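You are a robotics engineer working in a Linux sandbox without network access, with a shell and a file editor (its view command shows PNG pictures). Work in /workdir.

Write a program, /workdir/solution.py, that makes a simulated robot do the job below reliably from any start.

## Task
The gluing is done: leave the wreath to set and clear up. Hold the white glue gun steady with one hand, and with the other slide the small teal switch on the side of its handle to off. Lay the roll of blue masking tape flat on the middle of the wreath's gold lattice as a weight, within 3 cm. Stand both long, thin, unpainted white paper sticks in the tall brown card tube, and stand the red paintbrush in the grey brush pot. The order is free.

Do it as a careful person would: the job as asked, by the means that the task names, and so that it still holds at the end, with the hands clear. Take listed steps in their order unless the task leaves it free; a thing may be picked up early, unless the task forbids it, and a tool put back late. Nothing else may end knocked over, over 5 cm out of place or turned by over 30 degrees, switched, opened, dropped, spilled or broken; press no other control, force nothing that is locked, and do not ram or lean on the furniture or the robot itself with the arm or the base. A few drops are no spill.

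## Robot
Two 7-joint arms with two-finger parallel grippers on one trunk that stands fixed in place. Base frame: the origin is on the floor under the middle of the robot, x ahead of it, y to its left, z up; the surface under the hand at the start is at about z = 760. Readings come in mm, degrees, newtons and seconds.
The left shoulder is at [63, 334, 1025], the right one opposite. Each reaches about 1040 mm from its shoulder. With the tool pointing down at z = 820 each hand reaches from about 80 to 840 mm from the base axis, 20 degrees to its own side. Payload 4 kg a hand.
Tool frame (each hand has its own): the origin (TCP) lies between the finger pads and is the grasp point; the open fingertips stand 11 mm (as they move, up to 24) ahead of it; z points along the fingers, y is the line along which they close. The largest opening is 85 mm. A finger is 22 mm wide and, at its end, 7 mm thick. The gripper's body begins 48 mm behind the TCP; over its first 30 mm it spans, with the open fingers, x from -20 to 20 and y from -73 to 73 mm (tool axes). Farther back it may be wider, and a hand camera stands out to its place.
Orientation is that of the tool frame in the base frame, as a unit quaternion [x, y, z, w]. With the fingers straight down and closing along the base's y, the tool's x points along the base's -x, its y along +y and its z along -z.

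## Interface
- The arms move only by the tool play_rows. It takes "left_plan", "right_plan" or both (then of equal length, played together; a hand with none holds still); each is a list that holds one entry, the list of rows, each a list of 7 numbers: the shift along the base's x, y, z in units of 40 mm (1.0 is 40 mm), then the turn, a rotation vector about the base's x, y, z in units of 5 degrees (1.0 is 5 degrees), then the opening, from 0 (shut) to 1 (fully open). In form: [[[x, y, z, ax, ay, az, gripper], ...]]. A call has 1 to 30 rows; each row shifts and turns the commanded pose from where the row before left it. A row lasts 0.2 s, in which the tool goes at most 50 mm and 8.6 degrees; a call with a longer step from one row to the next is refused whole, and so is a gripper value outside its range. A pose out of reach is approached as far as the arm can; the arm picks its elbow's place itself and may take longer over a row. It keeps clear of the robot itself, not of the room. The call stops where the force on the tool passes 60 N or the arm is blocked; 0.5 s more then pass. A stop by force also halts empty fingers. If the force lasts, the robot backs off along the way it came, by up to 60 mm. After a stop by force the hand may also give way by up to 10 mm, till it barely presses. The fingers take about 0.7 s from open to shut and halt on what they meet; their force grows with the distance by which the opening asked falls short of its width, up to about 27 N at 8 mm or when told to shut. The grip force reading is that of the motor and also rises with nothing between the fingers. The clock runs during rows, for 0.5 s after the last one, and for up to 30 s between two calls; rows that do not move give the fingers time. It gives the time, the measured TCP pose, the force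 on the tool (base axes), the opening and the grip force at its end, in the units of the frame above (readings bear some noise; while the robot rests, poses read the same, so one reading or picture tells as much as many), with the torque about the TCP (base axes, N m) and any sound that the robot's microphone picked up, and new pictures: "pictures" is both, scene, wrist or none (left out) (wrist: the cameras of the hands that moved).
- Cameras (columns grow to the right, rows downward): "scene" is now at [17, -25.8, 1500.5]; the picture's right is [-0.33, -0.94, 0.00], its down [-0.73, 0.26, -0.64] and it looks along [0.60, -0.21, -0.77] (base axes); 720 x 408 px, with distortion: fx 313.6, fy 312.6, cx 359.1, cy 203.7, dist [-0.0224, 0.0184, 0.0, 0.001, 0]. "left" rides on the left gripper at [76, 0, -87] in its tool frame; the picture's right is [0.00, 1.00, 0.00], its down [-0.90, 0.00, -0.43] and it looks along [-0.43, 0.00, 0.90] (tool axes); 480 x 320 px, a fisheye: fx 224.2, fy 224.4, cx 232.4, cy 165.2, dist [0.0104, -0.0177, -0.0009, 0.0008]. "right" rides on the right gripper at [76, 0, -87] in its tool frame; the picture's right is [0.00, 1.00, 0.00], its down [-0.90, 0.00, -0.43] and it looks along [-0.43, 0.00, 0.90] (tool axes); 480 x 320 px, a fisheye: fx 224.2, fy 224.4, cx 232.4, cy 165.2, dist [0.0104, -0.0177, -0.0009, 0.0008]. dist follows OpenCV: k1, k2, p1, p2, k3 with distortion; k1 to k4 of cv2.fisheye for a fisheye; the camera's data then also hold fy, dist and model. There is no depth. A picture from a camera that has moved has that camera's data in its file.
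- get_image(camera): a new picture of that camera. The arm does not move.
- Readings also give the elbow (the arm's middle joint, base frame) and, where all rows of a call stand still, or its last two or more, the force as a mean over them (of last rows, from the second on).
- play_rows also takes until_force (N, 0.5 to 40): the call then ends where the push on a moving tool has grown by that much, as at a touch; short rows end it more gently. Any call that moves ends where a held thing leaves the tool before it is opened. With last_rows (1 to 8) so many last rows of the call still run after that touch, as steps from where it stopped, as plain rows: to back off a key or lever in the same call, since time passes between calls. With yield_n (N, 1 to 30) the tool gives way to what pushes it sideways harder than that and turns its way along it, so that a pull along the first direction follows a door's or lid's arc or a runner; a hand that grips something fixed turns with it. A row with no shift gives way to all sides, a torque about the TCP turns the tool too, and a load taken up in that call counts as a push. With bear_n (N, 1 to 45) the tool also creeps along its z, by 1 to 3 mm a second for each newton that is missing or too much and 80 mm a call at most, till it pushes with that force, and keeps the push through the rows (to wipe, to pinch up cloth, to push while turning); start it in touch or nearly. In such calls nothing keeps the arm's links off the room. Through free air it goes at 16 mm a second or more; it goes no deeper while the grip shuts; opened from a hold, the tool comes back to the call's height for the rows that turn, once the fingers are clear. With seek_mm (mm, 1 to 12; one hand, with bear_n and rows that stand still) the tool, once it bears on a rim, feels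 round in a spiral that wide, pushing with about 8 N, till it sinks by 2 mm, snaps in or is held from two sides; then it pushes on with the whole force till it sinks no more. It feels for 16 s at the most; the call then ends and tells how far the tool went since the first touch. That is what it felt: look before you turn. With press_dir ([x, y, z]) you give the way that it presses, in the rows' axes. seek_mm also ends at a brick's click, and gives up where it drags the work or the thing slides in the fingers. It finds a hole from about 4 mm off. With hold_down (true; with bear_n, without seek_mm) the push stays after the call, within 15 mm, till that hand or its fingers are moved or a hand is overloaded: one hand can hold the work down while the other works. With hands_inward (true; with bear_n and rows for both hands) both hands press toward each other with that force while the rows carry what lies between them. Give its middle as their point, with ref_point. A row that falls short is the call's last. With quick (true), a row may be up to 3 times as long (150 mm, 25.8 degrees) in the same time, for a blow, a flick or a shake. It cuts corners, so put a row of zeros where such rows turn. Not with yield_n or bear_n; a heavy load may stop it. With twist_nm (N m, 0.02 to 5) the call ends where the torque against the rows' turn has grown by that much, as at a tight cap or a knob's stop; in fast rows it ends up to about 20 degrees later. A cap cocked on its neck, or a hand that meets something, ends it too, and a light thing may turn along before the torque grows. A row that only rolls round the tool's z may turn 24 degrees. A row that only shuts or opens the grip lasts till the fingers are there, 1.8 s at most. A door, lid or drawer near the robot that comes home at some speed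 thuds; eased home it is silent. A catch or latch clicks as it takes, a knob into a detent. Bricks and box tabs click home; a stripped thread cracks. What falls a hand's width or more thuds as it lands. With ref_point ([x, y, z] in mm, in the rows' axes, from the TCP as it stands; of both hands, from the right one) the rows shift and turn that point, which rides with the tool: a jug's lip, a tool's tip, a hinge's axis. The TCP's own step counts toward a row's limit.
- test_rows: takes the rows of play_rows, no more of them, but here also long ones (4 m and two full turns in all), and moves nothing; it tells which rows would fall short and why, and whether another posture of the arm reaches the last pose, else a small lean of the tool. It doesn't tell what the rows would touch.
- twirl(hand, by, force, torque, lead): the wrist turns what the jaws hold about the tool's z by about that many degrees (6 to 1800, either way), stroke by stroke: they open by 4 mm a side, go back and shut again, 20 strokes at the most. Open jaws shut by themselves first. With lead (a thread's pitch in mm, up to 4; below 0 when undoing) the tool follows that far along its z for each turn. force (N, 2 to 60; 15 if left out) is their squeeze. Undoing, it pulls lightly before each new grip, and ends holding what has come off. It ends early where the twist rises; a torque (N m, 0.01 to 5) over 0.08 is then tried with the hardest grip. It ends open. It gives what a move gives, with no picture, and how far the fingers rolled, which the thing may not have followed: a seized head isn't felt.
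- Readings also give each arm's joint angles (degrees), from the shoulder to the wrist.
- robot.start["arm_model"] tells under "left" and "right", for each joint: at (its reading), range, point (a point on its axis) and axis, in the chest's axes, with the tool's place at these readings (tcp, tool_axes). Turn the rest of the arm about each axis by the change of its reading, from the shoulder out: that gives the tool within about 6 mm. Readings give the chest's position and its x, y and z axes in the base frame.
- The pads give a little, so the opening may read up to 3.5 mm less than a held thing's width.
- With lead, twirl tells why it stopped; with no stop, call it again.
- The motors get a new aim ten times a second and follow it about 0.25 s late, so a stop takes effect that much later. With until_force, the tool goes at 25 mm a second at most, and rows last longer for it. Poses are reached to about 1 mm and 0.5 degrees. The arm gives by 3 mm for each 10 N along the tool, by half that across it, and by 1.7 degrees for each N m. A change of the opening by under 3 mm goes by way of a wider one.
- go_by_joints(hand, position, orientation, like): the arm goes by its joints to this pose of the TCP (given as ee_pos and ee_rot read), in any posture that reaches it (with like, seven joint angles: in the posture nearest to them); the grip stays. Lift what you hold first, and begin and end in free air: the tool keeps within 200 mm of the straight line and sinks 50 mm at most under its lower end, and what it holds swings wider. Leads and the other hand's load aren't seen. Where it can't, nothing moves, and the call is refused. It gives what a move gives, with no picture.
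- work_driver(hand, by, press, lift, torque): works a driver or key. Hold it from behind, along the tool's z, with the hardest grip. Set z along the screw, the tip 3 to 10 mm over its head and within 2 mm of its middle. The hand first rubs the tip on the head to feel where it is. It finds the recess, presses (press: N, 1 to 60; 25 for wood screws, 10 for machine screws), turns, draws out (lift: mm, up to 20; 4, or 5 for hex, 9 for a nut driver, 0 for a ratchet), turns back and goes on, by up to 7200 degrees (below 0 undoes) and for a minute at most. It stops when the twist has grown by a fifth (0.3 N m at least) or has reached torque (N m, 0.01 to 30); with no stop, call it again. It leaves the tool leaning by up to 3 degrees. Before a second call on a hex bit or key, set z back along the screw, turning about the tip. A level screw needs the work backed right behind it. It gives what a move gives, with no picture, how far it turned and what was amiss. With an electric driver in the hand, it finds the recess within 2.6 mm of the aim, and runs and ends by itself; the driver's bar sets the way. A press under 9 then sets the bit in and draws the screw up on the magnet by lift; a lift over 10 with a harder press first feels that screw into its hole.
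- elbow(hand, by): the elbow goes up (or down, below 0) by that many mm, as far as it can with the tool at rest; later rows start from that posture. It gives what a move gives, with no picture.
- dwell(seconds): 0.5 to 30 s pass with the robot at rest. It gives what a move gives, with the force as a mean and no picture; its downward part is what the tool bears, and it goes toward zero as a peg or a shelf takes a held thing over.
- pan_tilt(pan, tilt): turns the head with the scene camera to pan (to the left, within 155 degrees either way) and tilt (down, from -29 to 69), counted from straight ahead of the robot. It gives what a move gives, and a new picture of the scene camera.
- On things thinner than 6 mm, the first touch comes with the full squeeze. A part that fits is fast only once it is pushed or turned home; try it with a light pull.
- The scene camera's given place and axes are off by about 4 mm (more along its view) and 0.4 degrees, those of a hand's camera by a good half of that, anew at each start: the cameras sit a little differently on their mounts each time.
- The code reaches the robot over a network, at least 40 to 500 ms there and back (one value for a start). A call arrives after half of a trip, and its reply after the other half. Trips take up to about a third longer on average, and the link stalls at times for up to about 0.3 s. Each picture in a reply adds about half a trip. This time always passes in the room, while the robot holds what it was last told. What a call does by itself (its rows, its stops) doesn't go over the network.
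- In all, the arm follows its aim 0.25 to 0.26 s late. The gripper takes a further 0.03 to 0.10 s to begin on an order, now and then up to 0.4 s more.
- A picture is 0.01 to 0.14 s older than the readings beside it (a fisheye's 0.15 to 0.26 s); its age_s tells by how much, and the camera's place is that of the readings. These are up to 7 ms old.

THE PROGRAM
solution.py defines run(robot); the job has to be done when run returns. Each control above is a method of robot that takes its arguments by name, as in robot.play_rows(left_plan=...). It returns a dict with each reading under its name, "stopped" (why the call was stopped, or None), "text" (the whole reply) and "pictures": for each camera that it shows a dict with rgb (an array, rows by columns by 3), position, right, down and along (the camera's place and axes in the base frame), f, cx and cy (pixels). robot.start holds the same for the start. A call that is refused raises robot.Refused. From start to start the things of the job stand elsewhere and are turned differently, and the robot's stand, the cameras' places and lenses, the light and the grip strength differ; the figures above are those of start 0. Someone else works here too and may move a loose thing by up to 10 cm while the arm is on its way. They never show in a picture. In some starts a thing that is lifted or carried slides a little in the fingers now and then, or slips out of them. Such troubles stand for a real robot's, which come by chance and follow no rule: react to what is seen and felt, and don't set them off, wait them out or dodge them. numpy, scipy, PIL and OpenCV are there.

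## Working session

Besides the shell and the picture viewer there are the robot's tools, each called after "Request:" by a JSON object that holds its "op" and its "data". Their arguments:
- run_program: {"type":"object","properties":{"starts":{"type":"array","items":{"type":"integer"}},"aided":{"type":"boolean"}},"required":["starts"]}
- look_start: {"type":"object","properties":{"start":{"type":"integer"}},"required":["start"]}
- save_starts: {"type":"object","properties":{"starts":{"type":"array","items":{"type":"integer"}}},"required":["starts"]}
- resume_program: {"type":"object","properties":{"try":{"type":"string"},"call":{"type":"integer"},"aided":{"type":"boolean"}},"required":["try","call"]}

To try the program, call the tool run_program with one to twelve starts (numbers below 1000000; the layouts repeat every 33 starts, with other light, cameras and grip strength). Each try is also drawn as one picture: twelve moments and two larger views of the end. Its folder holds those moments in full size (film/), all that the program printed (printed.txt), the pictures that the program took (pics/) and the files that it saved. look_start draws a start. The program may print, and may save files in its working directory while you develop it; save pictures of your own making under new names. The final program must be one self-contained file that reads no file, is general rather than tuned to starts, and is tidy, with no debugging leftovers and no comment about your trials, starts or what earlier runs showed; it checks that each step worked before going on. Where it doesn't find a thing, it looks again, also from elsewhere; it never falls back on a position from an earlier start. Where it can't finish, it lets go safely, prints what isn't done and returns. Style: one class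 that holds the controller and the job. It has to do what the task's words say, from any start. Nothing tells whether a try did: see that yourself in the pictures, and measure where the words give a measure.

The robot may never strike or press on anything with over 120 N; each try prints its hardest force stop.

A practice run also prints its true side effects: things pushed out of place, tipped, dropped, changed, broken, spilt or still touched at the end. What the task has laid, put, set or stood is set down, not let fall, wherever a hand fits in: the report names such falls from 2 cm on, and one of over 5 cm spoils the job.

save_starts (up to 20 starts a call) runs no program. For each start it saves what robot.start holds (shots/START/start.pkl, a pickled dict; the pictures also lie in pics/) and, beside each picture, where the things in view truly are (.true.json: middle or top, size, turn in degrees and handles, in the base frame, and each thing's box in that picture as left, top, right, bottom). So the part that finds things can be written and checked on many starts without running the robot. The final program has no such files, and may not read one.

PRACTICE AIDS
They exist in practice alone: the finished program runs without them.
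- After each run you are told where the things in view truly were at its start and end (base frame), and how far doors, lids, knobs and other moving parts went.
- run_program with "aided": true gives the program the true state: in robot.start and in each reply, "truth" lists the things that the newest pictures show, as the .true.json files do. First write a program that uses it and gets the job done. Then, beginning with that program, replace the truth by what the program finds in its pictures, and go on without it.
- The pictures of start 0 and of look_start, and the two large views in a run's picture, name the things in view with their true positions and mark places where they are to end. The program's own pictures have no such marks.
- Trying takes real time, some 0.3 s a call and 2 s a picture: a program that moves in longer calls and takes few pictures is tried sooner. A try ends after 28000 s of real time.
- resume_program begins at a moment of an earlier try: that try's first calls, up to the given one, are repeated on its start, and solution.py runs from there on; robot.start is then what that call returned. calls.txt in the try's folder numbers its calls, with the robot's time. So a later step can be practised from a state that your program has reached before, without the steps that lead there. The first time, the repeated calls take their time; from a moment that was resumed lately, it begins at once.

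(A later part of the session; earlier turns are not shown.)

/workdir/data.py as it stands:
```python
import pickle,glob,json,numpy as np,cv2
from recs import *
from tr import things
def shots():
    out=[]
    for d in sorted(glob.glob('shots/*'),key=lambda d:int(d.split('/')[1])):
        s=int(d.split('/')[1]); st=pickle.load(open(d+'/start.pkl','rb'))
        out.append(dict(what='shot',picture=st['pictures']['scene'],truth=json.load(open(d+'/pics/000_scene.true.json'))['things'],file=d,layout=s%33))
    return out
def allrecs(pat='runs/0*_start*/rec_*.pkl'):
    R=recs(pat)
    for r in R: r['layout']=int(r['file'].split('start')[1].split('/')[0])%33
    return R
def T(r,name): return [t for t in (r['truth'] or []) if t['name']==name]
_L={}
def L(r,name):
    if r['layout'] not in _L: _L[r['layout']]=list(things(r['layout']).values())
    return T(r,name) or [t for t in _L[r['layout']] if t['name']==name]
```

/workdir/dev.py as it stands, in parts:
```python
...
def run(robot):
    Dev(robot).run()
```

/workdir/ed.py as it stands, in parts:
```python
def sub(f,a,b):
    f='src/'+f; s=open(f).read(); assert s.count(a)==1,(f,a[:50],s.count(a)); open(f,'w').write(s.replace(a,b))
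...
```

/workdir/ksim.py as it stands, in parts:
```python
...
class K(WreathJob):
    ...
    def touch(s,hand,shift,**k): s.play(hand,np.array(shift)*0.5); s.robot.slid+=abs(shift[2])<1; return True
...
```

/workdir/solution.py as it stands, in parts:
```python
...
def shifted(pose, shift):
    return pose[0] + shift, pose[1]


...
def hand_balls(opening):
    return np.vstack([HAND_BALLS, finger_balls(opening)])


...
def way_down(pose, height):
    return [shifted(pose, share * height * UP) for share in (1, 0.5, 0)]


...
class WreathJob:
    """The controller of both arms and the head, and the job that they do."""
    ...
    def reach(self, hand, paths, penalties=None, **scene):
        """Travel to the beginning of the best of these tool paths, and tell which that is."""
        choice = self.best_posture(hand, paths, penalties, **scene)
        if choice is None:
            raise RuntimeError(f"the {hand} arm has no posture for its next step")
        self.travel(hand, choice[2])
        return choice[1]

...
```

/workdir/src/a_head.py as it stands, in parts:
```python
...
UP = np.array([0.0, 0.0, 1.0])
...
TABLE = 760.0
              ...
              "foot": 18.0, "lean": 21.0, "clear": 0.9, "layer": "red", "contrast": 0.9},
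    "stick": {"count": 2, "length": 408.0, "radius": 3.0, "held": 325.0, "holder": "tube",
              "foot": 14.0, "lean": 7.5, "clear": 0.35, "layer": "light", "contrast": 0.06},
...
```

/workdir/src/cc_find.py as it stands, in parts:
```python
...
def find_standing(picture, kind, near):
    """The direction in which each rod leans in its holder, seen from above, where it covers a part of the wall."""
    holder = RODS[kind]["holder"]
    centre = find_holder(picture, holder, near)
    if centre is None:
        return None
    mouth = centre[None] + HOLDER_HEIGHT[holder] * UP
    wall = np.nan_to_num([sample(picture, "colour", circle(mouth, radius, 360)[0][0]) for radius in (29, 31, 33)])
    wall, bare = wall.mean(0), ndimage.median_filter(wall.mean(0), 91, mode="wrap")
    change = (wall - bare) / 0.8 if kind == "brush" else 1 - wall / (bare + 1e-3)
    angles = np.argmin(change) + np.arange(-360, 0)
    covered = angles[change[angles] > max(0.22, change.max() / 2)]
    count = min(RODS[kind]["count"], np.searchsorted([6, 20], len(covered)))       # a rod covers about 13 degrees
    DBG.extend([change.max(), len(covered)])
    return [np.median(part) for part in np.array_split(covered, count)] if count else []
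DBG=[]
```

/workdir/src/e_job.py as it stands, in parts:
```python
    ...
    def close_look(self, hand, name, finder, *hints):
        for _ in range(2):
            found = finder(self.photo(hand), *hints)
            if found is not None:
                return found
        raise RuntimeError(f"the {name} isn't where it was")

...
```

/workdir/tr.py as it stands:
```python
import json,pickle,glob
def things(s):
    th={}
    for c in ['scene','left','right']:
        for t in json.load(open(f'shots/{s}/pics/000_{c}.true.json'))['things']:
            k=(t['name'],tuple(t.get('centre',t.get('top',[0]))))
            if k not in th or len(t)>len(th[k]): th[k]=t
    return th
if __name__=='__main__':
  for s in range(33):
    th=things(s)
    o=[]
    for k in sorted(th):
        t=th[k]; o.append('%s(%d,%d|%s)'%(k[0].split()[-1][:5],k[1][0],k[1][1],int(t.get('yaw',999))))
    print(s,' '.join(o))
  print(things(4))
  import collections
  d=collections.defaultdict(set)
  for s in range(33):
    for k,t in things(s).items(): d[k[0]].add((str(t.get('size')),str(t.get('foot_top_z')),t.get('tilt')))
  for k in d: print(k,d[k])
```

```bash
cd /workdir; cat src/e_job.py
```

```text
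    # ------------------------------------------------------------ looking

    def views(self):
        """Pictures of the table: the overview first, then with the head turned, then from the hands."""
        yield self.overview
        for y in (-380.0, 380.0):
            yield self.head_photo(np.array([520.0, y, TABLE]))
        for hand, y in (("right", -300.0), ("right", -40.0), ("left", 300.0), ("right", -560.0)):
            self.reach(hand, [[(np.array([500.0, y, z]), tool_axes(side, lean))]
                              for z in (1100.0, 1250.0) for side, lean in ((0, 35), (180, 10))], [0, 1, 2, 3])
            picture = self.photo(hand)
            self.rest()
            yield picture

    def look_for(self, name, finder, *hints):
        for picture in self.views():
            found = finder(picture, *hints)
            if found is not None:
                return found
        raise RuntimeError(f"no {name} is to be seen")

    def close_look(self, hand, name, finder, *hints):
        for _ in range(2):
            found = finder(self.photo(hand), *hints)
            if found is not None:
                return found
        raise RuntimeError(f"the {name} isn't where it was")

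    def survey(self):
        """Look at the whole table with the hands out of the way, and note where the tall things stand."""
        self.rest()
        self.overview = self.head_photo(np.array([560.0, 0.0, TABLE]))
        self.table = find_table(self.overview)
        for holder in HOLDER_HEIGHT:
            self.note_holder(holder, self.look_for(holder, find_holder, holder))
        self.floor = TABLE + 25

    def note_holder(self, holder, centre, tolerance=16.0):
        """Take a holder to be where it is now seen, if that is a new place; tells whether it is."""
        is_new = centre is not None and np.linalg.norm(centre - self.holders.get(holder, np.inf)) > tolerance
        if is_new:
            self.holders[holder] = centre
        return is_new

    def mouth(self, kind):
        holder = RODS[kind]["holder"]
        return self.holders[holder] + HOLDER_HEIGHT[holder] * UP

    # ------------------------------------------------------------ the glue gun

    def switch_off(self):
        self.survey()
        gun = self.look_for("glue gun", find_gun)
        self.nozzle = rod_balls(*(on_gun(gun, spot) for spot in NOZZLE), 9)
        self.grip("left", 60)
        self.grip("right", 0)
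        self.slide_switch(self.hold_gun(gun))
        self.let_go()

    def plan_switch(self, gun, **scene):
        """The right hand's best way to the switch: its cost, its skew and lean, and the posture for it."""
        ways = [(skew, lean) for skew in (-16, -8, 0, 8, 15, 22) for lean in (45, 52, 60, 66)]
        choice = self.best_posture("right", [switch_path(gun, *way) for way in ways],
                                   [abs(skew) / 15 + lean / 30 for skew, lean in ways], floor=TABLE, **scene)
        return choice and (choice[0], ways[choice[1]], choice[2])

    def plan_hold(self, gun):
        """The left hand's best way to the gun's handle among those that leave the right hand room."""
        plans = []
        for lean, roll in ((35, 0), (28, 0), (20, 0), (12, 0), (5, 0), (0, 0), (12, 8), (5, 8), (0, 8), (0, 14)):
            for flip in (0, 1):
                hold = self.best_posture("left", [handle_path(gun, flip, lean, roll)], floor=TABLE - 10)
                slide = hold and self.plan_switch(gun, other_joints=hold[3])
                if slide:
                    plans.append((hold[0] + slide[0] + flip + roll / 12 - lean / 18, (flip, lean, roll)))
        if not plans:
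            raise RuntimeError("the hands have no room at the glue gun")
        return min(plans)[1]

    def hold_gun(self, gun):
        """Grip the end of the gun's handle with the left hand; tells where the gun lies."""
        way = self.plan_hold(gun)
        self.reach("left", [handle_path(gun, *way)], floor=TABLE - 10)
        for stage, options in ((1, {}), (2, {"until_force": 5})):
            aim, gun = gun, self.close_look("left", "glue gun", find_gun)
            if np.linalg.norm(gun["switch"] - aim["switch"]) > 35 or heading(gun["angle"] - aim["angle"])[0] < 0.96:
                raise RuntimeError("the glue gun isn't where it was")
            self.glide("left", handle_path(gun, *way)[stage], **options)
        self.nozzle = rod_balls(*(on_gun(gun, spot) for spot in NOZZLE), 9)
        if not shows_trigger(self.photo("left"), gun):
            raise RuntimeError("the glue gun isn't where it was")
        if not 30 < self.grip("left", 0) < 45:
            raise RuntimeError("the left hand missed the gun's handle")
        return gun

    def slide_switch(self, gun):
        """Push the switch away from the nozzle with the lower edge of the right hand's shut fingertips."""
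        plan = self.plan_switch(gun)
        if not plan:
            raise RuntimeError("the right hand has no room at the switch")
        _, way, posture = plan
        self.travel("right", posture)
        to_off = heading(gun["angle"] + 90)
        for stroke in (17, 20, 23, None):
            switch = self.close_look("right", "switch", find_dot, "teal", on_gun(gun, [0, 3, SWITCH_TOP - 1]), 4, 0.9)
            dark_lamp = find_dot(self.photo("right"), "light", on_gun(gun, LAMP), 2.5, -0.3)
            if dark_lamp is not None and (switch - dark_lamp) @ to_off + LAMP[1] > SWITCH_TRAVEL / 2:
                return
            if stroke is None:
                raise RuntimeError("the switch doesn't go to off")
            clear, over_handle, _ = switch_path({**gun, "switch": switch}, *way)
            self.glide("right", over_handle, speed=80)
            if self.touch("right", -16 * UP, speed=8):
                self.play("right", 1.3 * UP)
                self.touch("right", stroke * to_off, force=5, speed=10)
            self.play("right", 5 * UP - 4 * to_off)
            self.glide("right", clear)

    # ------------------------------------------------------------ the tape

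    def weight_lattice(self):
        """Lay the tape on the lattice, until it is seen to lie on the middle."""
        for _ in range(4):
            self.survey()
            middle = self.look_for("wreath", find_wreath)
            tape = self.look_for("tape", find_tape, middle)
            if self.tape_is_laid and np.linalg.norm(tape - middle) < 18:
                return
            self.tape_is_laid = False
            hand, lean, side = self.take_tape(tape, middle)
            self.lay_tape(hand, middle, lean, side)
            self.tape_is_laid = True
        raise RuntimeError("the tape doesn't come to lie on the middle")

    def plan_pinch(self, hand, centre, lean, side, **scene):
        """The best posture above the roll at this place, among the directions that the arm may take."""
        facing = bearing(centre - self.arms[hand]["point"][1])
        paths = [way_down(tape_pinch(centre, facing + skew, lean, side), 95) for skew in range(-40, 41, 10)]
        return self.best_posture(hand, paths, [5 * self.failures(path) for path in paths], floor=TABLE - 25, **scene)

    def plan_tape(self, tape, middle):
        """The hand, its lean and the side of the roll that suit both taking and laying it, and the posture."""
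        plans, empty = [], hand_balls(55)
        for hand, lean, side in itertools.product(HANDS, (25, 33, 40, 46, 52), (1, -1)):
            take = self.plan_pinch(hand, tape, lean, side, carried=empty)
            lay = take and self.plan_pinch(hand, middle, lean, side, start=take[2], carried=empty)
            if lay:
                plans.append((take[0] + lay[0] + lean / 20, hand, lean, side, take[2]))
        if not plans:
            raise RuntimeError("the tape is out of reach")
        return min(plans, key=lambda plan: plan[0])[1:]

    def take_tape(self, tape, middle):
        """Pinch the roll's wall and lift it; tells the hand, its lean and the side."""
        for _ in range(4):
            self.rest()
            hand, lean, side, posture = self.plan_tape(tape, middle)
            self.grip(hand, 55)
            self.travel(hand, posture)
            aim, tape = tape, self.close_look(hand, "tape", follow_tape, tape)
            path = way_down(tape_pinch(tape, bearing(self.pose(hand)[1][:, 0]), lean, side), 95)
            if np.linalg.norm(tape - aim) < 45 and self.best_posture(hand, [path], floor=TABLE - 25):
                break
        else:
            raise RuntimeError("the tape doesn't stay where it is seen")
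        short = self.go_down(hand, path)
        if np.linalg.norm((self.close_look(hand, "tape", follow_tape, tape) - tape)[:2]) > 9:
            raise RuntimeError("the tape isn't where it was")
        if short > 12 or not 12 < self.grip(hand, 0) < 32:
            self.failed_grips.append(path[-1][0])
            raise RuntimeError("the fingers don't get round the tape's wall")
        position, axes = self.pose(hand)
        ring = circle(tape[None] + TAPE_HEIGHT / 2 * UP, 42, 8)[0][0]
        self.lift(hand, np.column_stack([(ring - position) @ axes, np.full(len(ring), 22)]))
        return hand, lean, side

    def lay_tape(self, hand, middle, lean, side):
        choice = self.plan_pinch(hand, middle, lean, side)
        if not choice:
            raise RuntimeError("the lattice is out of reach")
        self.travel(hand, choice[2])
        middle = self.close_look(hand, "wreath", find_wreath, middle)
        self.check_load(hand)
        pose = tape_pinch(middle, bearing(self.pose(hand)[1][:, 0]), lean, side)
        self.glide(hand, shifted(pose, 35 * UP), speed=80)
        landed = self.touch(hand, -55 * UP, force=2.5)
        self.check_load(hand)
        if not landed:
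            raise RuntimeError("the tape met no lattice")
        self.release(hand, 50)
        self.glide(hand, shifted(pose, 95 * UP), speed=100)

    # ------------------------------------------------------------ the brush and the sticks

    def stand_rods(self, kind):
        """Stand the rods of this kind in their holder, until all are seen in it and none is seen lying."""
        count = RODS[kind]["count"]
        for _ in range(count + 4):
            self.survey()
            hints = kind, self.table, self.mouth(kind) if self.leaning[kind] or kind in self.unchecked else None
            rods = find_rods(self.overview, *hints) or []
            if kind in self.unchecked or len(rods) + len(self.leaning[kind]) < count:
                self.look_into(kind)
            missing = count - len(self.leaning[kind])
            if not rods and not missing:
                return
            hand, rod = self.hover_over(kind, (rods or self.look_for(kind, find_rods, *hints))[:max(missing, 1)])
            if hand is None:
                self.draw_out(kind, rod)
            else:
                self.take_rod(hand, kind, rod)
                self.set_rod(hand, kind)
        raise RuntimeError(f"a {kind} doesn't stay in its holder")

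    def look_into(self, kind):
        """Look down into the holder with a hand's camera, and note the rods that stand in it."""
        holder = RODS[kind]["holder"]
        camera = self.holders[holder] + (RODS[kind]["length"] + 175) * UP
        ways = [(side, lean) for side in range(0, 360, 30) for lean in (0, 10, 20, 30)]
        paths = [[(camera - tool_axes(*way) @ HAND_CAMERA, tool_axes(*way))] for way in ways]
        penalties = [abs(lean - 10) / 15 for _, lean in ways]
        plans = [(self.best_posture(hand, paths, penalties, carried=hand_balls(FULL_OPENING)), hand) for hand in HANDS]
        _, hand = min((choice[0] if choice else np.inf, hand) for choice, hand in plans)
        self.grip(hand, FULL_OPENING)
        self.reach(hand, paths, penalties)
        self.leaning[kind] = self.close_look(hand, holder, find_standing, kind, self.holders[holder])
        self.unchecked.discard(kind)
        self.rest()

    def stand_paths(self, kind, swing):
        """The ways into the holder, and how to judge postures for them."""
        holder, mouth = RODS[kind]["holder"], self.mouth(kind)
        centre, others = self.holders[holder], self.leaning[kind]
        facings = [facing for facing in range(-180, 180, 15) if abs(heading(facing - bearing(centre))[1]) > 0.5
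                   and all(heading(facing - other)[0] > 0.3 for other in others)]
        watch = np.array([centre + 10 * UP, (centre + mouth) / 2, mouth, mouth + 40 * UP,
                          mouth + RODS[kind]["held"] / 2 * UP])
        scene = {"watch": watch, "floor": TABLE, "carried": hand_balls(30), "ignore": holder}
        return [stand_path(kind, centre, facing, swing, others) for facing in facings], scene

    def plan_pick(self, hand, path):
        """The best posture for this way to a lying rod, or None; also where the fingers have failed before."""
        if self.failures(path[:3]):
            return None
        return self.best_posture(hand, [path], floor=TABLE - 25, carried=hand_balls(30))

    def plan_rod(self, kind, rods):
        """The hand and the rod that go best together; a stick may be stood on either end. The hand may be None."""
        plans = [(np.inf, None, rods[0])]
        paths, scene = self.stand_paths(kind, 0.0)
        for hand, rod, order in itertools.product(HANDS, rods, (1, -1) if kind == "stick" else (1,)):
            path = pick_path(rod[::order], RODS[kind]["held"])
            take = self.plan_pick(hand, path)
            put = take and self.best_posture(hand, paths, start=take[2], **scene)
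            if put:
                crowded = any(np.linalg.norm(np.linspace(*other, 60) - path[-1][0], axis=1).min() < 50
                              for other in rods if other is not rod)
                overhangs = rod[::order][1, 0] < self.table[0, 0] + 25
                plans.append((take[0] + put[0] + 2 * crowded + 3 * overhangs, hand, rod[::order]))
        return min(plans, key=lambda plan: plan[0])[1:]

    def hover_over(self, kind, rods):
        """Bring a hand over a rod, whose place its camera corrects. Tells the hand, if any can take it, and the rod."""
        held = RODS[kind]["held"]
        hand, rod = self.plan_rod(kind, rods)
        for _ in range(6):
            if hand is None:
                return None, rod
            self.grip(hand, 30)
            self.reach(hand, [pick_path(rod, held)], floor=TABLE - 25)
            aim, rod = rod, self.close_look(hand, kind, follow_rod, kind, rod)
            if not self.plan_pick(hand, pick_path(rod, held)):
                self.rest()
                hand, rod = self.plan_rod(kind, [rod])
            elif np.linalg.norm(rod - aim, axis=1).max() < 40:
                return hand, rod
        raise RuntimeError(f"the {kind} doesn't stay where it is seen")

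    def pinch_rod(self, hand, kind, path):
        """Go down until the fingertips touch the table, and shut them on the rod."""
        short = self.go_down(hand, path, beyond=8)
        width = self.grip(hand, 0)
        if not 2 < width < 2 * RODS[kind]["radius"] + 3:
            if short > 12 or width > EMPTY:
                self.failed_grips.append(path[-1][0])
            raise RuntimeError(f"the fingers missed the {kind}")

    def take_rod(self, hand, kind, rod):
        spec = RODS[kind]
        self.pinch_rod(hand, kind, pick_path(rod, spec["held"]))
        self.lift(hand, held_rod(kind, spec["held"]))
        for shift in (20 * UP + 15 * self.pose(hand)[1][:, 1], None):       # against another ground, if need be
            stands_out = held_top(self.photo(hand), self.pose(hand))
            self.check_load(hand)
            if -22 < stands_out - (spec["length"] - spec["held"]) < 20:
                return
            if shift is None:
                if kind == "stick":                                # its other end may be easier to see
                    self.failed_grips.append(self.taken_at[hand][0])
                raise RuntimeError(f"the {kind} is held at the wrong place")
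            self.glide(hand, shifted(self.pose(hand), shift))

    def freer_places(self, kind, rod):
        """Shifts that take a lying rod clear of the holders, best those toward the table's free front part."""
        shifts = [length * heading(angle) for length in (70, 110, 160) for angle in range(0, 360, 30)]
        shifts.sort(key=lambda shift: np.abs((rod + shift)[:, 0] - self.table[0, 0] - 170).max()
                    + np.linalg.norm(shift) / 3)
        for shift in shifts:
            ends = (rod + shift)[:, :2]
            sweep = np.linspace(np.linspace(*rod, 40), np.linspace(*rod, 40) + shift, 12)
            gaps = self.gaps("left", sweep, RODS[kind]["radius"]).min(1)
            if (np.all((ends > self.table[:, 0] + 40) & (ends < self.table[:, 1] - 40)) and gaps[-1] > 30
                    and gaps.min() > min(10, gaps[0] - 1) and self.plan_rod(kind, [rod + shift])[0]):
                yield shift

    def draw_out(self, kind, rod):
        """Take a rod that can't be gripped at its proper place somewhere else, and lay it where there is room."""
        places = np.linspace(30, RODS[kind]["length"] - 30, 7)
        for shift in self.freer_places(kind, rod):
            plans = []
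            for hand, order, held in itertools.product(HANDS, (1, -1), places):
                path = pick_path(rod[::order], held)
                path += [shifted(path[-1], 15 * UP + share * shift) for share in (0.5, 1)] + [shifted(path[0], shift)]
                choice = self.plan_pick(hand, path)
                if choice:
                    plans.append((choice[0] + abs(held - places[3]) / 100, hand, held, path, choice[2]))
            if plans:
                break
        else:
            raise RuntimeError(f"the {kind} is out of reach")
        _, hand, held, path, posture = min(plans, key=lambda plan: plan[0])
        self.grip(hand, 30)
        self.travel(hand, posture)
        self.pinch_rod(hand, kind, path[:3])
        self.load[hand], self.taken_at[hand] = held_rod(kind, held), self.pose(hand)
        self.glide(hand, shifted(path[2], 15 * UP))
        self.move(hand, path[4], until_force=3)
        self.touch(hand, -23 * UP)
        self.release(hand, 30)
        self.glide(hand, shifted(self.pose(hand), 120 * UP))

    def enter_holder(self, hand, kind):
        """Bring the held rod's foot into the mouth, watching both from the head. Tells the way that is taken."""
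        holder, swing = RODS[kind]["holder"], 0.0
        for _ in range(5):
            paths, scene = self.stand_paths(kind, swing)
            path = paths[self.reach(hand, paths, **scene)]
            for pose in path[:2]:
                blocked = self.move(hand, pose, until_force=3)
                picture = self.head_photo(self.mouth(kind) + 60 * UP)
                if not self.holds(hand):
                    return path
                moved = self.note_holder(holder, find_holder(picture, holder, self.holders[holder]))
                seen = held_swing(picture, kind, self.pose(hand))
                swung = seen is not None and np.radians(abs(seen - swing)) * RODS[kind]["held"] > 9
                if swung:
                    swing, self.load[hand] = seen, held_rod(kind, RODS[kind]["held"], seen)
                if blocked or moved or swung:
                    break
            else:
                return path
            self.glide(hand, path[0], speed=80)
        raise RuntimeError(f"the {kind} doesn't find the {holder}'s mouth")

    def set_rod(self, hand, kind):
        """Lower the held rod until its foot lands, and let it go. One that slips out here may have fallen in."""
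        above, _, deep, leaned = self.enter_holder(hand, kind)[:4]
        stopped = (not self.holds(hand) or self.move(hand, deep, until_force=3)
                   or self.move(hand, leaned, until_force=3) or self.touch(hand, -60 * UP))
        if self.holds(hand) and (not stopped or self.pose(hand)[0][2] > deep[0][2] + 15):
            self.glide(hand, self.pose(hand) if stopped else deep, speed=60)
            self.glide(hand, above, speed=80)
            raise RuntimeError(f"the {kind} doesn't reach the {RODS[kind]['holder']}'s bottom")
        self.release(hand, 24)
        self.unchecked.add(kind)
        for pose in way_out(kind, self.pose(hand)):
            self.glide(hand, pose, speed=80)

    # ------------------------------------------------------------ holding and letting go

    def failures(self, path):
        """How often the fingers have failed where this way down ends."""
        return sum(np.linalg.norm(path[-1][0] - spot) < 25 for spot in self.failed_grips)

    def go_down(self, hand, path, beyond=0.0):
        """Follow a way down, and just clear what the fingers touch on it. Tells how far above its end they are."""
        self.glide(hand, path[0])
        if self.move(hand, shifted(path[-1], 15 * UP), until_force=3) or self.touch(hand, -(15 + beyond) * UP):
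            self.play(hand, 1.2 * UP)
        return self.pose(hand)[0][2] - path[-1][0][2]

    def lift(self, hand, load):
        """Raise what the hand has gripped. From near the table's edge it is first taken inward, if there is room."""
        start = self.taken_at[hand] = self.pose(hand)
        self.load[hand] = load
        inward = np.clip(140 - self.inset(hand, self.joints(hand)[None])[0], 0, 110) * heading(0)
        for shift in (inward, inward / 2):
            path = [shifted(start, rise * UP + share * shift) for rise, share in ((20, 0), (25, 0.5), (30, 1), (115, 1))]
            if shift[0] > 15 and self.best_posture(hand, [path], floor=TABLE - 25):
                break
        else:
            path = [shifted(start, 115 * UP)]
        for pose in path:
            self.glide(hand, pose, speed=100)
        self.check_load(hand)

    def holds(self, hand):
        if self.state[hand + "_grasp_force"] < 8:                  # the fingers may be on their way
            self.call("dwell", seconds=0.5)
        return self.width(hand) > EMPTY

    def check_load(self, hand):
        if not self.holds(hand):
            raise RuntimeError(f"the {hand} hand has lost what it held")

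    def release(self, hand, opening):
        self.grip(hand, opening)
        self.load[hand] = NO_BALLS

    def put_back(self, hand):
        """Set what the hand carries down where it came from."""
        pose = self.taken_at[hand]
        if np.linalg.norm((self.pose(hand)[0] - pose[0])[:2]) > 30:
            self.play(hand, max(0, TABLE + 140 - self.pose(hand)[0][2]) * UP)
            self.reach(hand, [[shifted(pose, rise * UP) for rise in (115, 60)]], floor=TABLE - 25)
        self.move(hand, shifted(pose, -5 * UP), until_force=2.5)

    def let_go(self):
        """Set down what a hand still carries, and draw both hands clear of the table."""
        for hand in reversed(HANDS):
            if len(self.load[hand]) and self.width(hand) > EMPTY:
                self.put_back(hand)
            if len(self.load[hand]) or self.opening[hand] == 0 and self.width(hand) > EMPTY:
                self.release(hand, min(FULL_OPENING, self.width(hand) + 22))
            position, axes = self.pose(hand)
            if position[2] < TABLE + 110:
                self.play(hand, 40 * UP, speed=80)
                self.play(hand, 20 * UP - 65 * axes[:, 2])

    # ------------------------------------------------------------ the job

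    def attempt(self, step, *arguments):
        """Do a step, beginning it anew with free hands where it goes wrong; tells whether it is done."""
        for _ in range(10):
            try:
                self.let_go()
                step(*arguments)
                return True
            except (RuntimeError, self.robot.Refused) as trouble:
                print(f"{step.__name__}: {trouble}")
        return False

    def run(self):
        done = {"switch the glue gun off": self.attempt(self.switch_off)}
        self.attempt(self.weight_lattice)
        done["stand the brush in the pot"] = self.attempt(self.stand_rods, "brush")
        done["stand both sticks in the tube"] = self.attempt(self.stand_rods, "stick")
        done["lay the tape on the lattice"] = self.attempt(self.weight_lattice)     # it has to lie there still
        done["take the hands away"] = self.attempt(self.rest)
        undone = [part for part, is_done in done.items() if not is_done]
        print("Not done: " + "; ".join(undone) if undone else "All done.")
```

```bash
cd /workdir; cat dev.py mk.sh ev18.py ev18.sh ed.py chk.py show.py; ls runs | tail -30; ls runs/014_67*
```

```text
import pickle, time as _time
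def log(*a):
    with open('log.txt','a') as f: f.write(' '.join(map(str,a))+'\n')
_print=print
def print(*a):
    log('PRINT',*a); _print(*a)
class Dev(WreathJob):
    verbose = True
    ncall = 0
    def call(self, control, **a):
        r = WreathJob.call(self, control, **a)
        self.ncall += 1
        Dev.me = self
        self.watch_truth(r)
        hand = a.get('hand') or ('left' if 'left_plan' in a else 'right' if 'right_plan' in a else None)
        if hand and self.verbose:
            extra = {k: v for k, v in a.items() if k not in ('hand', 'left_plan', 'right_plan', 'position', 'orientation', 'like')}
            s = f"#{self.ncall} t={r['time']} {control[:4]} {hand[0]} {r[hand+'_ee_pos']} F{r[hand+'_force']} w{r[hand+'_gripper_width']} g{r[hand+'_grasp_force']} {extra or ''}"
            if 'like' in a: s += f" dq={np.abs(self.joints(hand)-a['like']).max():.1f} dp={np.linalg.norm(self.pose(hand)[0]-a['position']):.1f} J{np.round(self.joints(hand)).astype(int).tolist()}" + (f" LIKE{np.round(a['like']).astype(int).tolist()}" if np.abs(self.joints(hand)-a['like']).max()>10 else '')
            if r['stopped']: s += ' touch' if 'as much as was asked' in r['stopped'] else ' STOP ' + str(r['stopped'])
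            snd = [l for l in r['text'].split('\n') if 'sound' in l or 'heard' in l]
            log(s, *snd)
        return r
    def true(self, name):
        return [t for t in self.state.get('truth', []) if t['name'] == name]
    nshot = 0
    last = None
    def record(self, what, picture):
        if picture is self.last: return self.nshot
        self.last = picture; self.nshot += 1
        p = {k: v for k, v in picture.items() if k not in ('light', 'colour', *TINTS)}; p['rgb'] = cv2.imencode('.png', picture['rgb'])[1]
        pickle.dump(dict(what=what, picture=p, truth=self.state.get('truth'), call=self.ncall,
                         poses={h: self.pose(h) for h in HANDS}, joints={h: self.joints(h) for h in HANDS}, widths={h: self.width(h) for h in HANDS}),
                    open('rec_%03d_%s.pkl' % (self.nshot, what.replace(' ', '_')), 'wb'))
        return self.nshot
    def watch_truth(self, r): pass
def _fmt(x):
    if isinstance(x, dict): return '%s a%.1f' % (_fmt(x['switch']), x['angle'])
    if isinstance(x, list): return ' & '.join(map(_fmt, x))
    if isinstance(x, np.ndarray): return str(np.round(x[..., :2] if x.ndim > 1 else x).astype(int).tolist()).replace(' ', '')
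    return '%.1f' % x if isinstance(x, float) else str(x)
def _wrap(name):
    f = globals()[name]
    def g(picture, *a):
        DBG.clear(); x = f(picture, *a)
        tag = a[0] if a and isinstance(a[0], str) else ''
        n = Dev.me.record((name + ' ' + tag).strip(), picture)
        log('  ?', n, 'hand' if picture['model'] == 'fisheye' else 'head', name, tag, _fmt(x), 'q', *['%.2f' % q for q in DBG])
        return x
    globals()[name] = g
DBG = globals().get('DBG', [])
for _n in 'find_table find_holder find_wreath find_tape follow_tape find_gun shows_trigger find_dot find_rods follow_rod held_top held_swing find_standing'.split(): _wrap(_n)
def run(robot):
    Dev(robot).run()
#!/bin/bash
cd /workdir; cat $(ls src/[a-y]*_*.py | LC_ALL=C sort) dev.py $1 > solution.py; python3 -m py_compile solution.py
# stick finder on head overviews (H), start hand pictures (V) and close looks (C);  ev18.py part sets [patchfile]
from pots import *
import sys
if len(sys.argv)>3: exec(open(sys.argv[3]).read())
def lying(r):
    return [np.array(t['centre'])+np.array([[-204],[204]])*heading(t['yaw']) for t in T(r,'unpainted paper stick') if t['centre'][2]<775]
def tag(f): return f[6:8]+'_'+f.split('start')[1].split('/')[0]+'/'+f.split('rec_')[1][:3]
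def err(x,e):
    al=unit(e[1]-e[0]); return np.abs((x-e[0])@np.cross(UP,al)).max(), abs((x.mean(0)-e.mean(0))@al)
def true_table(r):
    g=L(r,'glue gun')[0]['centre']; return np.array([[g[0]-328,1100],[-820,g[1]+460]])
out=[]; part=int(sys.argv[1])
def whole(r,kind,table):
    p=read_colours(r['picture']); S=lying(r); tube=L(r,'tall card tube')[0]['centre']
    standing=any(t['centre'][2]>900 for t in T(r,'unpainted paper stick'))
    DBG.clear(); g=find_rods.__globals__; 
    rods=find_rods(p,'stick',find_table(p) if table is None else table,at_height(tube,980) if standing else None) or []
    q=list(DBG); 
    for x,s in zip(rods,q):
        E=[err(x,e) for e in S]; k=int(np.argmin([e[0] for e in E])) if E else None
        good=k is not None and E[k][0]<25 and E[k][1]<120
        out.append((kind,r['file'],'hit' if good else 'false',round(float(s),2),E[k] if good else x[:,:2].round().tolist()))
        if good: S.pop(k)
    for e in S: out.append((kind,r['file'],'miss',0,e[:,:2].round().tolist()))
if 'H' in sys.argv[2]:
    F=[]
    for d in sorted(glob.glob('runs/01*_start*')+glob.glob('runs/00[89]_start*')):
        f=sorted(glob.glob(d+'/rec_*find_table.pkl')+glob.glob(d+'/rec_*survey.pkl')); F+=f[1:2]+f[-3:-2]+(f[-8:-3] if '014_start67' in d else [])
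    for f in F[part::2]:
        r=allrecs(f)[0]; r['file']=tag(f); whole(r,'H',None)
if 'V' in sys.argv[2]:
    R=[r for r in allshots(('left','right')) if int(r['file'][:-1])>=230]
    for f in sorted(glob.glob('runs/014_start6[79]/rec_*holder_pot.pkl')+glob.glob('runs/014_start67/rec_116*')):
        r=allrecs(f)[0]; r['file']=tag(f)
        if cam(r)=='hand' and (int(r['file'][-3:])<26 or r['file'][-3:]=='116'): R.append(r)
    for r in R[part::2]: whole(r,'V',true_table(r))
if 'C' in sys.argv[2]:
    for f in sorted(glob.glob('runs/0*_start*/rec_*hover_stick.pkl')+glob.glob('runs/0*_start*/rec_*follow_rod_stick.pkl'))[part::2]:
        r=allrecs(f)[0]; cp=np.array(r['picture']['position']); p=read_colours(r['picture'])
        c=[e[::o] for e in lying(r) for o in (1,-1) if np.linalg.norm((e[::o][1]-cp)[:2])<(90 if '014_start67' in f else 45)]
        if not c:
            if '014_start67/rec_117' in f: DBG.clear(); x=follow_rod(p,'stick',np.array([[948,560,763],[540,569,763.]])); out.append(('C',tag(f),'false' if x is not None else 'rejected',round(float(DBG[0]),2),0))
            continue
        e=min(c,key=lambda e:np.linalg.norm((e[1]-cp)[:2])); al=unit(e[1]-e[0]); sd=np.cross(UP,al)
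        for da in (-25,25):
            DBG.clear(); x=follow_rod(p,'stick',e+da*al+np.array([[-3],[5]])*sd*np.sign(da))
            if x is None: out.append(('C',tag(f),'miss',round(float(DBG[0]),2),0)); continue
            g=x[0]+325*unit(x[1]-x[0]); lat=abs((g-e[1])@sd)
            out.append(('C',tag(f),'hit' if lat<8 else 'false',round(float(DBG[0]),2),(lat,(x[1]-e[1])@al)))
pickle.dump(out,open('/tmp/s%d.pkl'%part,'wb'))
export OMP_NUM_THREADS=1
python3 ev18.py 0 "$@" & python3 ev18.py 1 "$@"; wait
python3 - <<'P'
import pickle,numpy as np
D=pickle.load(open('/tmp/s0.pkl','rb'))+pickle.load(open('/tmp/s1.pkl','rb'))
for k in 'HVC':
    X=[d for d in D if d[0]==k]
    if not X: continue
    H=[d for d in X if d[2]=='hit']; E=np.array([d[4] for d in H])
    print(k,'hits',len(H),'q',' '.join('%.2f:%s'%x for x in sorted((d[3],d[1]) for d in H)[:6]),'med %.2f'%np.median([d[3] for d in H]),'lat',np.percentile(E[:,0],[50,100]).round(1),'along',np.percentile(E[:,1],[0,5,50,95,100]).round())
    if k=='C': print('   off',sorted({(d[1],int(d[4][1])) for d in H if abs(d[4][1])>18}), [(d[1],d[3]) for d in X if d[2]=='rejected'])
    print('   false',[(d[1],d[3],d[4] if k!='C' else '') for d in X if d[2]=='false'][:8],sum(d[2]=='false' for d in X))
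    M=[(d[1],d[3]) if k=='C' else d[1] for d in X if d[2]=='miss']; print('   miss',len(M),M[:14] if k!='V' else '')
P
def sub(f,a,b):
    f='src/'+f; s=open(f).read(); assert s.count(a)==1,(f,a[:50],s.count(a)); open(f,'w').write(s.replace(a,b))
def between(f,a,b,new):
    f='src/'+f; s=open(f).read(); i=s.index(a); j=s.index(b,i); open(f,'w').write(s[:i]+new+s[j:])
# summary of runs: troubles and weakest scores
import sys,glob,re
for d in sorted(glob.glob(sys.argv[1])):
    L=open(d+'/log.txt').read().split('\n'); q={}
    for l in L:
        if l.startswith('  ?'):
            w=l.split(); k=w[2][:2]+':'+w[3].replace('find_','')[:6]+(':'+w[4][:2] if w[4] in('tube','pot','teal','light','brush','stick') else '')
            v=[float(x) for x in l.split(' q')[1].split()]
            if 'None' in l:
                if 'light' not in k and 'rods' not in k: q.setdefault('NONE '+k,[]).extend(v)
            elif 'held_t' in k: q.setdefault(k,[]).append(float(w[4]))
            else: q.setdefault(k,[]).extend(v)
    t=[l for l in L if l.startswith('#')][-1].split()[1]
    print(d.split('/')[1],t,*[l[6:90] for l in L if l.startswith('PRINT')],*[l[:150] for l in L if 'STOP' in l or 'LIKE' in l],sep=' | ')
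    if len(sys.argv)>2: print('    ',' '.join('%s=%s'%(k,'%.2f'%min(v) if 'held_t' not in k else '/'.join('%d'%x for x in v)) for k,v in q.items() if v))
# show.py run n1 n2 ... : montage of recorded pictures, with true places of the rods/tape
import sys
from vis import *
from mont import mont
d=sys.argv[1]; ims=[];lab=[]
for n in sys.argv[2:]:
    r=allrecs('runs/%s/rec_%03d_*.pkl'%(d,int(n)))[0]; im=bgr(r)
    if im.shape[1]>600: im=im[40:360,120:600].copy()
    ims.append(im); lab.append(r['file'].split('rec_')[1][:-4])
    print(n,[(t['name'][-5:],[int(x) for x in t['centre']],t.get('yaw')) for t in r['truth'] or [] if t['name'] in('art brush','unpainted paper stick','masking tape')])
mont(ims,'v/show.png',3,1,lab)
010_start41
010_start44
010_start45
010_start46
010_start48
011_start44
012_start50
012_start53
012_start54
012_start56
013_start57
013_start58
013_start59
013_start60
013_start61
013_start62
013_start63
013_start64
014_start65
014_start66
014_start67
014_start68
014_start69
014_start70
014_start71
014_start72
014_start73
014_start74
014_start75
014_start76ls: cannot access 'runs/014_67*': No such file or directory
```

```bash
cd /workdir; cp -r src src_v4; cat ksim.py; cat pots.py vis.py recs.py | head -80
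```

```text
# kinematic dry run of the whole job with true places
import sys, pickle, time, numpy as np, glob
exec(''.join(open(f).read() for f in sorted(glob.glob('src/[a-y]*_*.py'))))
from tr import things
def ends(t):
    d = heading(t['yaw']) * t['size'][0] / 2
    return np.array([np.array(t['centre']) - d, np.array(t['centre']) + d])
class Fake:
    class Refused(Exception): pass
    def __init__(s,n):
        s.start=pickle.load(open(f'shots/{n}/start.pkl','rb')); T=list(things(n).values()); g=lambda n:[t for t in T if t['name']==n]
        t=g('glue gun')[0]; a=t['yaw']+90; gx=t['centre']; s.gun_x,s.gun_y=gx[:2]
        s.gun=dict(switch=at_height(np.array(gx) + turn(UP, a) @ [15.5, 47.7, 0], SWITCH_TOP), angle=a); s.slid=0
        s.hold={'tube':at_height(g('tall card tube')[0]['centre'],TABLE),'pot':at_height(g('brush pot')[0]['centre'],TABLE)}
        s.tape=np.array(g('masking tape')[0]['centre'])-[0,0,12]; s.mid=np.array(g('lattice')[0]['top'])
        s.rods={'brush':[ends(t) for t in g('art brush') if abs(t['centre'][1]-gx[1]-237)>8],'stick':[ends(t) for t in g('unpainted paper stick')]}
        s.legs=0; s.maxz=0; s.len=0
class K(WreathJob):
    def put(s,hand,j):
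        _,_,p,A=forward(s.arms[hand],j); s.state[hand+'_joint angles']=list(j); s.state[hand+'_ee_pos']=p[0]; s.state[hand+'_ee_rot']=Rotation.from_matrix(A[0]).as_quat()
        s.robot.maxz=max(s.robot.maxz,p[0][2])
    def call(s,c,**a):
        if c=='go_by_joints': s.robot.len+=np.linalg.norm(a['like']-s.joints(a['hand'])); s.put(a['hand'],np.array(a['like'])); s.robot.legs+=1
        return {'stopped':None}
    def play(s,hand,shift=(0,0,0),spin=(0,0,0),**k):
        p,A=s.pose(hand); j,ok=converge(s.arms[hand],s.joints(hand)[None],p+shift,(Rotation.from_rotvec(spin,degrees=True).as_matrix()@A)[None],12)
        if not ok[0] or s.joint_room(hand,j)[0]<0: print('   short',hand,np.round(p),np.round(shift),np.round(j))
        s.put(hand,j[0])
    def touch(s,hand,shift,**k): s.play(hand,np.array(shift)*0.5); s.robot.slid+=abs(shift[2])<1; return True
    def photo(s,c): return None
    def grip(s,hand,o):
        s.opening[hand]=o; s.state[hand+'_grasp_force']=20; s.state[hand+'_gripper_width']=o or getattr(s,'next',{'left':38,'right':0})[hand]; return s.width(hand)
    def take_tape(s,*a): s.next={h:20 for h in HANDS}; r=WreathJob.take_tape(s,*a); s.robot.tape=s.robot.mid; return r
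    def take_rod(s,hand,kind,rod):
        s.next={h:6 for h in HANDS}; s.kind=kind; WreathJob.take_rod(s,hand,kind,rod); s.log.append(hand[0])
        s.robot.rods[kind]=[e for e in s.robot.rods[kind] if np.linalg.norm(e.mean(0)-rod.mean(0))>5]
    def route(s,hand,goal):
        t0=time.time(); r=WreathJob.route(s,hand,goal)
        if len(s.load[hand]) and 0:
            pts=[s.joints(hand)]+r; q=np.vstack([np.linspace(a,b,20) for a,b in zip(pts,pts[1:])]); i=s.inset(hand,q)
            s.log.append('[%d %d %d]'%(i[0],i.min(),i[-1]))
        if len(r)>4: s.log.append('%d/%.1fs'%(len(r),time.time()-t0))
        return r
    def enter_holder(s,hand,kind):
        p=WreathJob.enter_holder(s,hand,kind); s.real[kind]=s.real[kind]+[bearing(p[0][1][:,2])]; return p
    def let_go(s):
        WreathJob.let_go(s)
def find_table(p): return np.array([[F.gun_x-330,1100],[-820,F.gun_y+465]])
def find_holder(p,h,n=None): return F.hold[h]
def find_gun(p): return F.gun
def find_dot(p,l,near,*a): return on_gun(F.gun,[0,7*F.slid,SWITCH_TOP]) if l=='teal' else on_gun(F.gun,LAMP) if F.slid else None
def find_wreath(p,n=None): return F.mid
def find_tape(p,*a): return F.tape
follow_tape=find_tape
def find_rods(p,k,*a): return F.rods[k] or None
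def follow_rod(p,k,n): return n
def held_top(p,pose): return RODS[J.kind]['length']-RODS[J.kind]['held']
def held_swing(p,k,pose): return SW
def shows_trigger(*a): return True
def find_standing(p,k,c): return J.real[k]
SW=float(sys.argv[3]) if len(sys.argv)>3 else 0.
for n in range(int(sys.argv[1]),33,int(sys.argv[2])):
    F=Fake(n); J=K(F); J.log=[]; J.real={'brush':[],'stick':[]}; t0=time.time(); print(n,end=' ')
    _p=print; out=[]
    print=lambda *a,**k: out.append(' '.join(map(str,a)))
    J.run(); print=_p
    print(F.legs,int(F.len),int(F.maxz),'%.0fs'%(time.time()-t0),*J.log,'|',*out,flush=True)
# pictures with the true place of the pot
from vis import *
def allshots(cams=('scene',)):
    out=[]
    for d in sorted(glob.glob('shots/*'),key=lambda d:int(d.split('/')[1])):
        s=int(d.split('/')[1]); st=pickle.load(open(d+'/start.pkl','rb'))
        for c in cams:
            out.append(dict(what='shot',picture=st['pictures'][c],truth=json.load(open(d+'/pics/000_%s.true.json'%c))['things'],file='%d%s'%(s,c[0]),layout=s%33))
    return out
def overviews():
    R=[]
    for d in sorted(glob.glob('runs/0*_start*')):
        f=sorted(glob.glob(d+'/rec_*find_table.pkl')+glob.glob(d+'/rec_*survey.pkl'))
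        for g in f[:1]+f[-1:]:
            r=allrecs(g)[0]; r['file']=g[6:8]+'_'+g.split('start')[1].split('/')[0]+'/'+g.split('rec_')[1][:3]; R.append(r)
    return R
def inview(p,c,h=98):
    u,v=project(p,np.array([at_height(c,TABLE),at_height(c,TABLE+h)])); H,W=p['rgb'].shape[:2]
    return min(u)>25 and max(u)<W-25 and min(v)>20 and max(v)<H-20
if __name__=='__main__':
    from mont import mont
    R=overviews()[::2]+allshots(); X=[]
    for r in R:
        t=T(r,'brush pot')
        if not t or not inview(r['picture'],t[0]['centre']): continue
        c=np.array(t[0]['centre']); DBG.clear(); find_holder(P(r),'pot',c)
        u,v=project(r['picture'],c[None]); u,v=int(u[0]),int(v[0])
        X.append((DBG[0],r['file'],cv2.copyMakeBorder(bgr(r),32,32,32,32,0)[v:v+64,u:u+64]))
    X.sort(key=lambda x:x[0]); print(len(X),np.round([x[0] for x in X],2))
    S=X[:32]+X[32::max(1,(len(X)-32)//8)][:8]
    mont([x[2] for x in S],'v/pots.png',10,2.4,['%s %.2f'%(x[1][:5],x[0]) for x in S])
from data import *
import time
exec(''.join(open(f).read() for f in sorted(glob.glob('src/[a-c]*_*.py'))))
def P(r):
    if 'light' not in r['picture']: r['picture']=read_colours(r['picture'])
    return r['picture']
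def cam(r): return 'hand' if r['picture']['model']=='fisheye' else 'head'
import pickle,glob,cv2,numpy as np
def load(f):
    r=pickle.load(open(f,'rb')); r['picture']['rgb']=cv2.imdecode(r['picture']['rgb'],1); r['file']=f; return r
def recs(pat): return [load(f) for f in sorted(glob.glob(pat))]
def bgr(r): return r['picture']['rgb'][...,::-1].copy()
```

```bash
cd /workdir; cat > /tmp/e1.py <<'E'
from ed import *
sub('a_head.py','"held": 325.0','"held": 338.0')
sub('e_job.py','''            if -22 < stands_out - (spec["length"] - spec["held"]) < 20:
''','''            if -35 < stands_out - (spec["length"] - spec["held"]) < 29:
''')
sub('e_job.py','self.touch(hand, -60 * UP))','self.touch(hand, -70 * UP))')
sub('e_job.py','''            self.reach(hand, [[shifted(pose, rise * UP) for rise in (115, 60)]], floor=TABLE - 25)
''','''            self.reach(hand, [way_down(pose, 115)[:2]], floor=TABLE - 25, carried=hand_balls(30))
''')
sub('e_job.py','tolerance=16.0','tolerance=20.0')
sub('e_job.py','''        self.leaning[kind] = self.close_look(hand, holder, find_standing, kind, self.holders[holder])
''','''        found = self.close_look(hand, holder, find_standing, kind, self.holders[holder])
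        self.holders[holder], self.leaning[kind] = found
''')
sub('cc_find.py','''    """The direction in which each rod leans in its holder, seen from above, where it covers a part of the wall."""''','''    """The holder's place and the direction in which each rod leans in it, from above, where it covers the wall."""''')
sub('cc_find.py','''    return [np.median(part) for part in np.array_split(covered, count)] if count else []''','''    return centre, [np.median(part) for part in np.array_split(covered, count)] if count else []''')
E
python3 /tmp/e1.py
sed -i 's/^def find_standing(p,k,c): return J.real\[k\]/def find_standing(p,k,c): return c,J.real[k]/' ksim.py
python3 - <<'E'
s=open('/workdir/dev.py').read()
s=s.replace("    if isinstance(x, list): return","    if isinstance(x, tuple): return ' ; '.join(map(_fmt, x))\n    if isinstance(x, list): return")
open('/workdir/dev.py','w').write(s)
E
cat > final.sh <<'E'
#!/bin/bash
# builds the finished program from src
cd /workdir
cat $(ls src/[a-y]*_*.py | LC_ALL=C sort) | grep -v '^ *DBG' > solution.py
printf '\n\ndef run(robot):\n    WreathJob(robot).run()\n' >> solution.py
python3 -m py_compile solution.py; grep -n DBG solution.py; awk 'length>120{print FILENAME": "FNR": "length}' solution.py; wc -l solution.py
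E
chmod +x final.sh; ./final.sh
export OMP_NUM_THREADS=1; (python3 ksim.py 0 2 > o1.txt 2>&1 &  python3 ksim.py 1 2 > o2.txt 2>&1; wait); cat o1.txt o2.txt | cut -c1-150
```

```text
solution.py: 509: 121
solution.py: 521: 121
solution.py: 1295: 121
1362 solution.py
0 57 2923 1396 6s r r r | All done.
2 54 2831 1462 5s l r r | All done.
4 62 3150 1390 6s r r r | All done.
6 64 3196 1376 6s r l l | All done.
8 60 2997 1426 5s l l l | All done.
10 55 2985 1395 6s l l l | All done.
12 57 2724 1400 6s r r r | All done.
14 59 2777 1445 6s l r r | All done.
16 56 2616 1407 6s r r r | All done.
18 60 3132 1381 5s l l l | All done.
20 64 3130 1455 5s r r r | All done.
22 58 2626 1382 7s l r r | All done.
24 55 2627 1386 6s r r r | All done.
26 60 2822 1441 7s l r r | All done.
28 61 3184 1398 6s l l l | All done.
30 55 2564 1385 6s r r r | All done.
32 62 3052 1436 6s r r r | All done.
1 56 2860 1407 5s r l l | All done.
3 60 2786 1393 6s r r r 5/0.1s | All done.
5 64 3095 1363 6s r l l | All done.
7 62 2882 1363 6s l r r | All done.
9 58 2867 1429 6s r r r | All done.
11 63 2913 1441 6s r r r | All done.
13 58 3104 1449 6s l l l | All done.
15 60 2974 1368 5s r r r | All done.
17 60 3056 1381 7s r l l | All done.
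19 62 2887 1363 7s l r r | All done.
21 54 2691 1432 6s r r r | All done.
23 66 3266 1395 7s r l l | All done.
25 69 2929 1369 8s l r r | All done.
27 62 2998 1412 7s r r r | All done.
29 57 3028 1386 7s r l l | All done.
31 64 2818 1367 5s l l l | All done.
```

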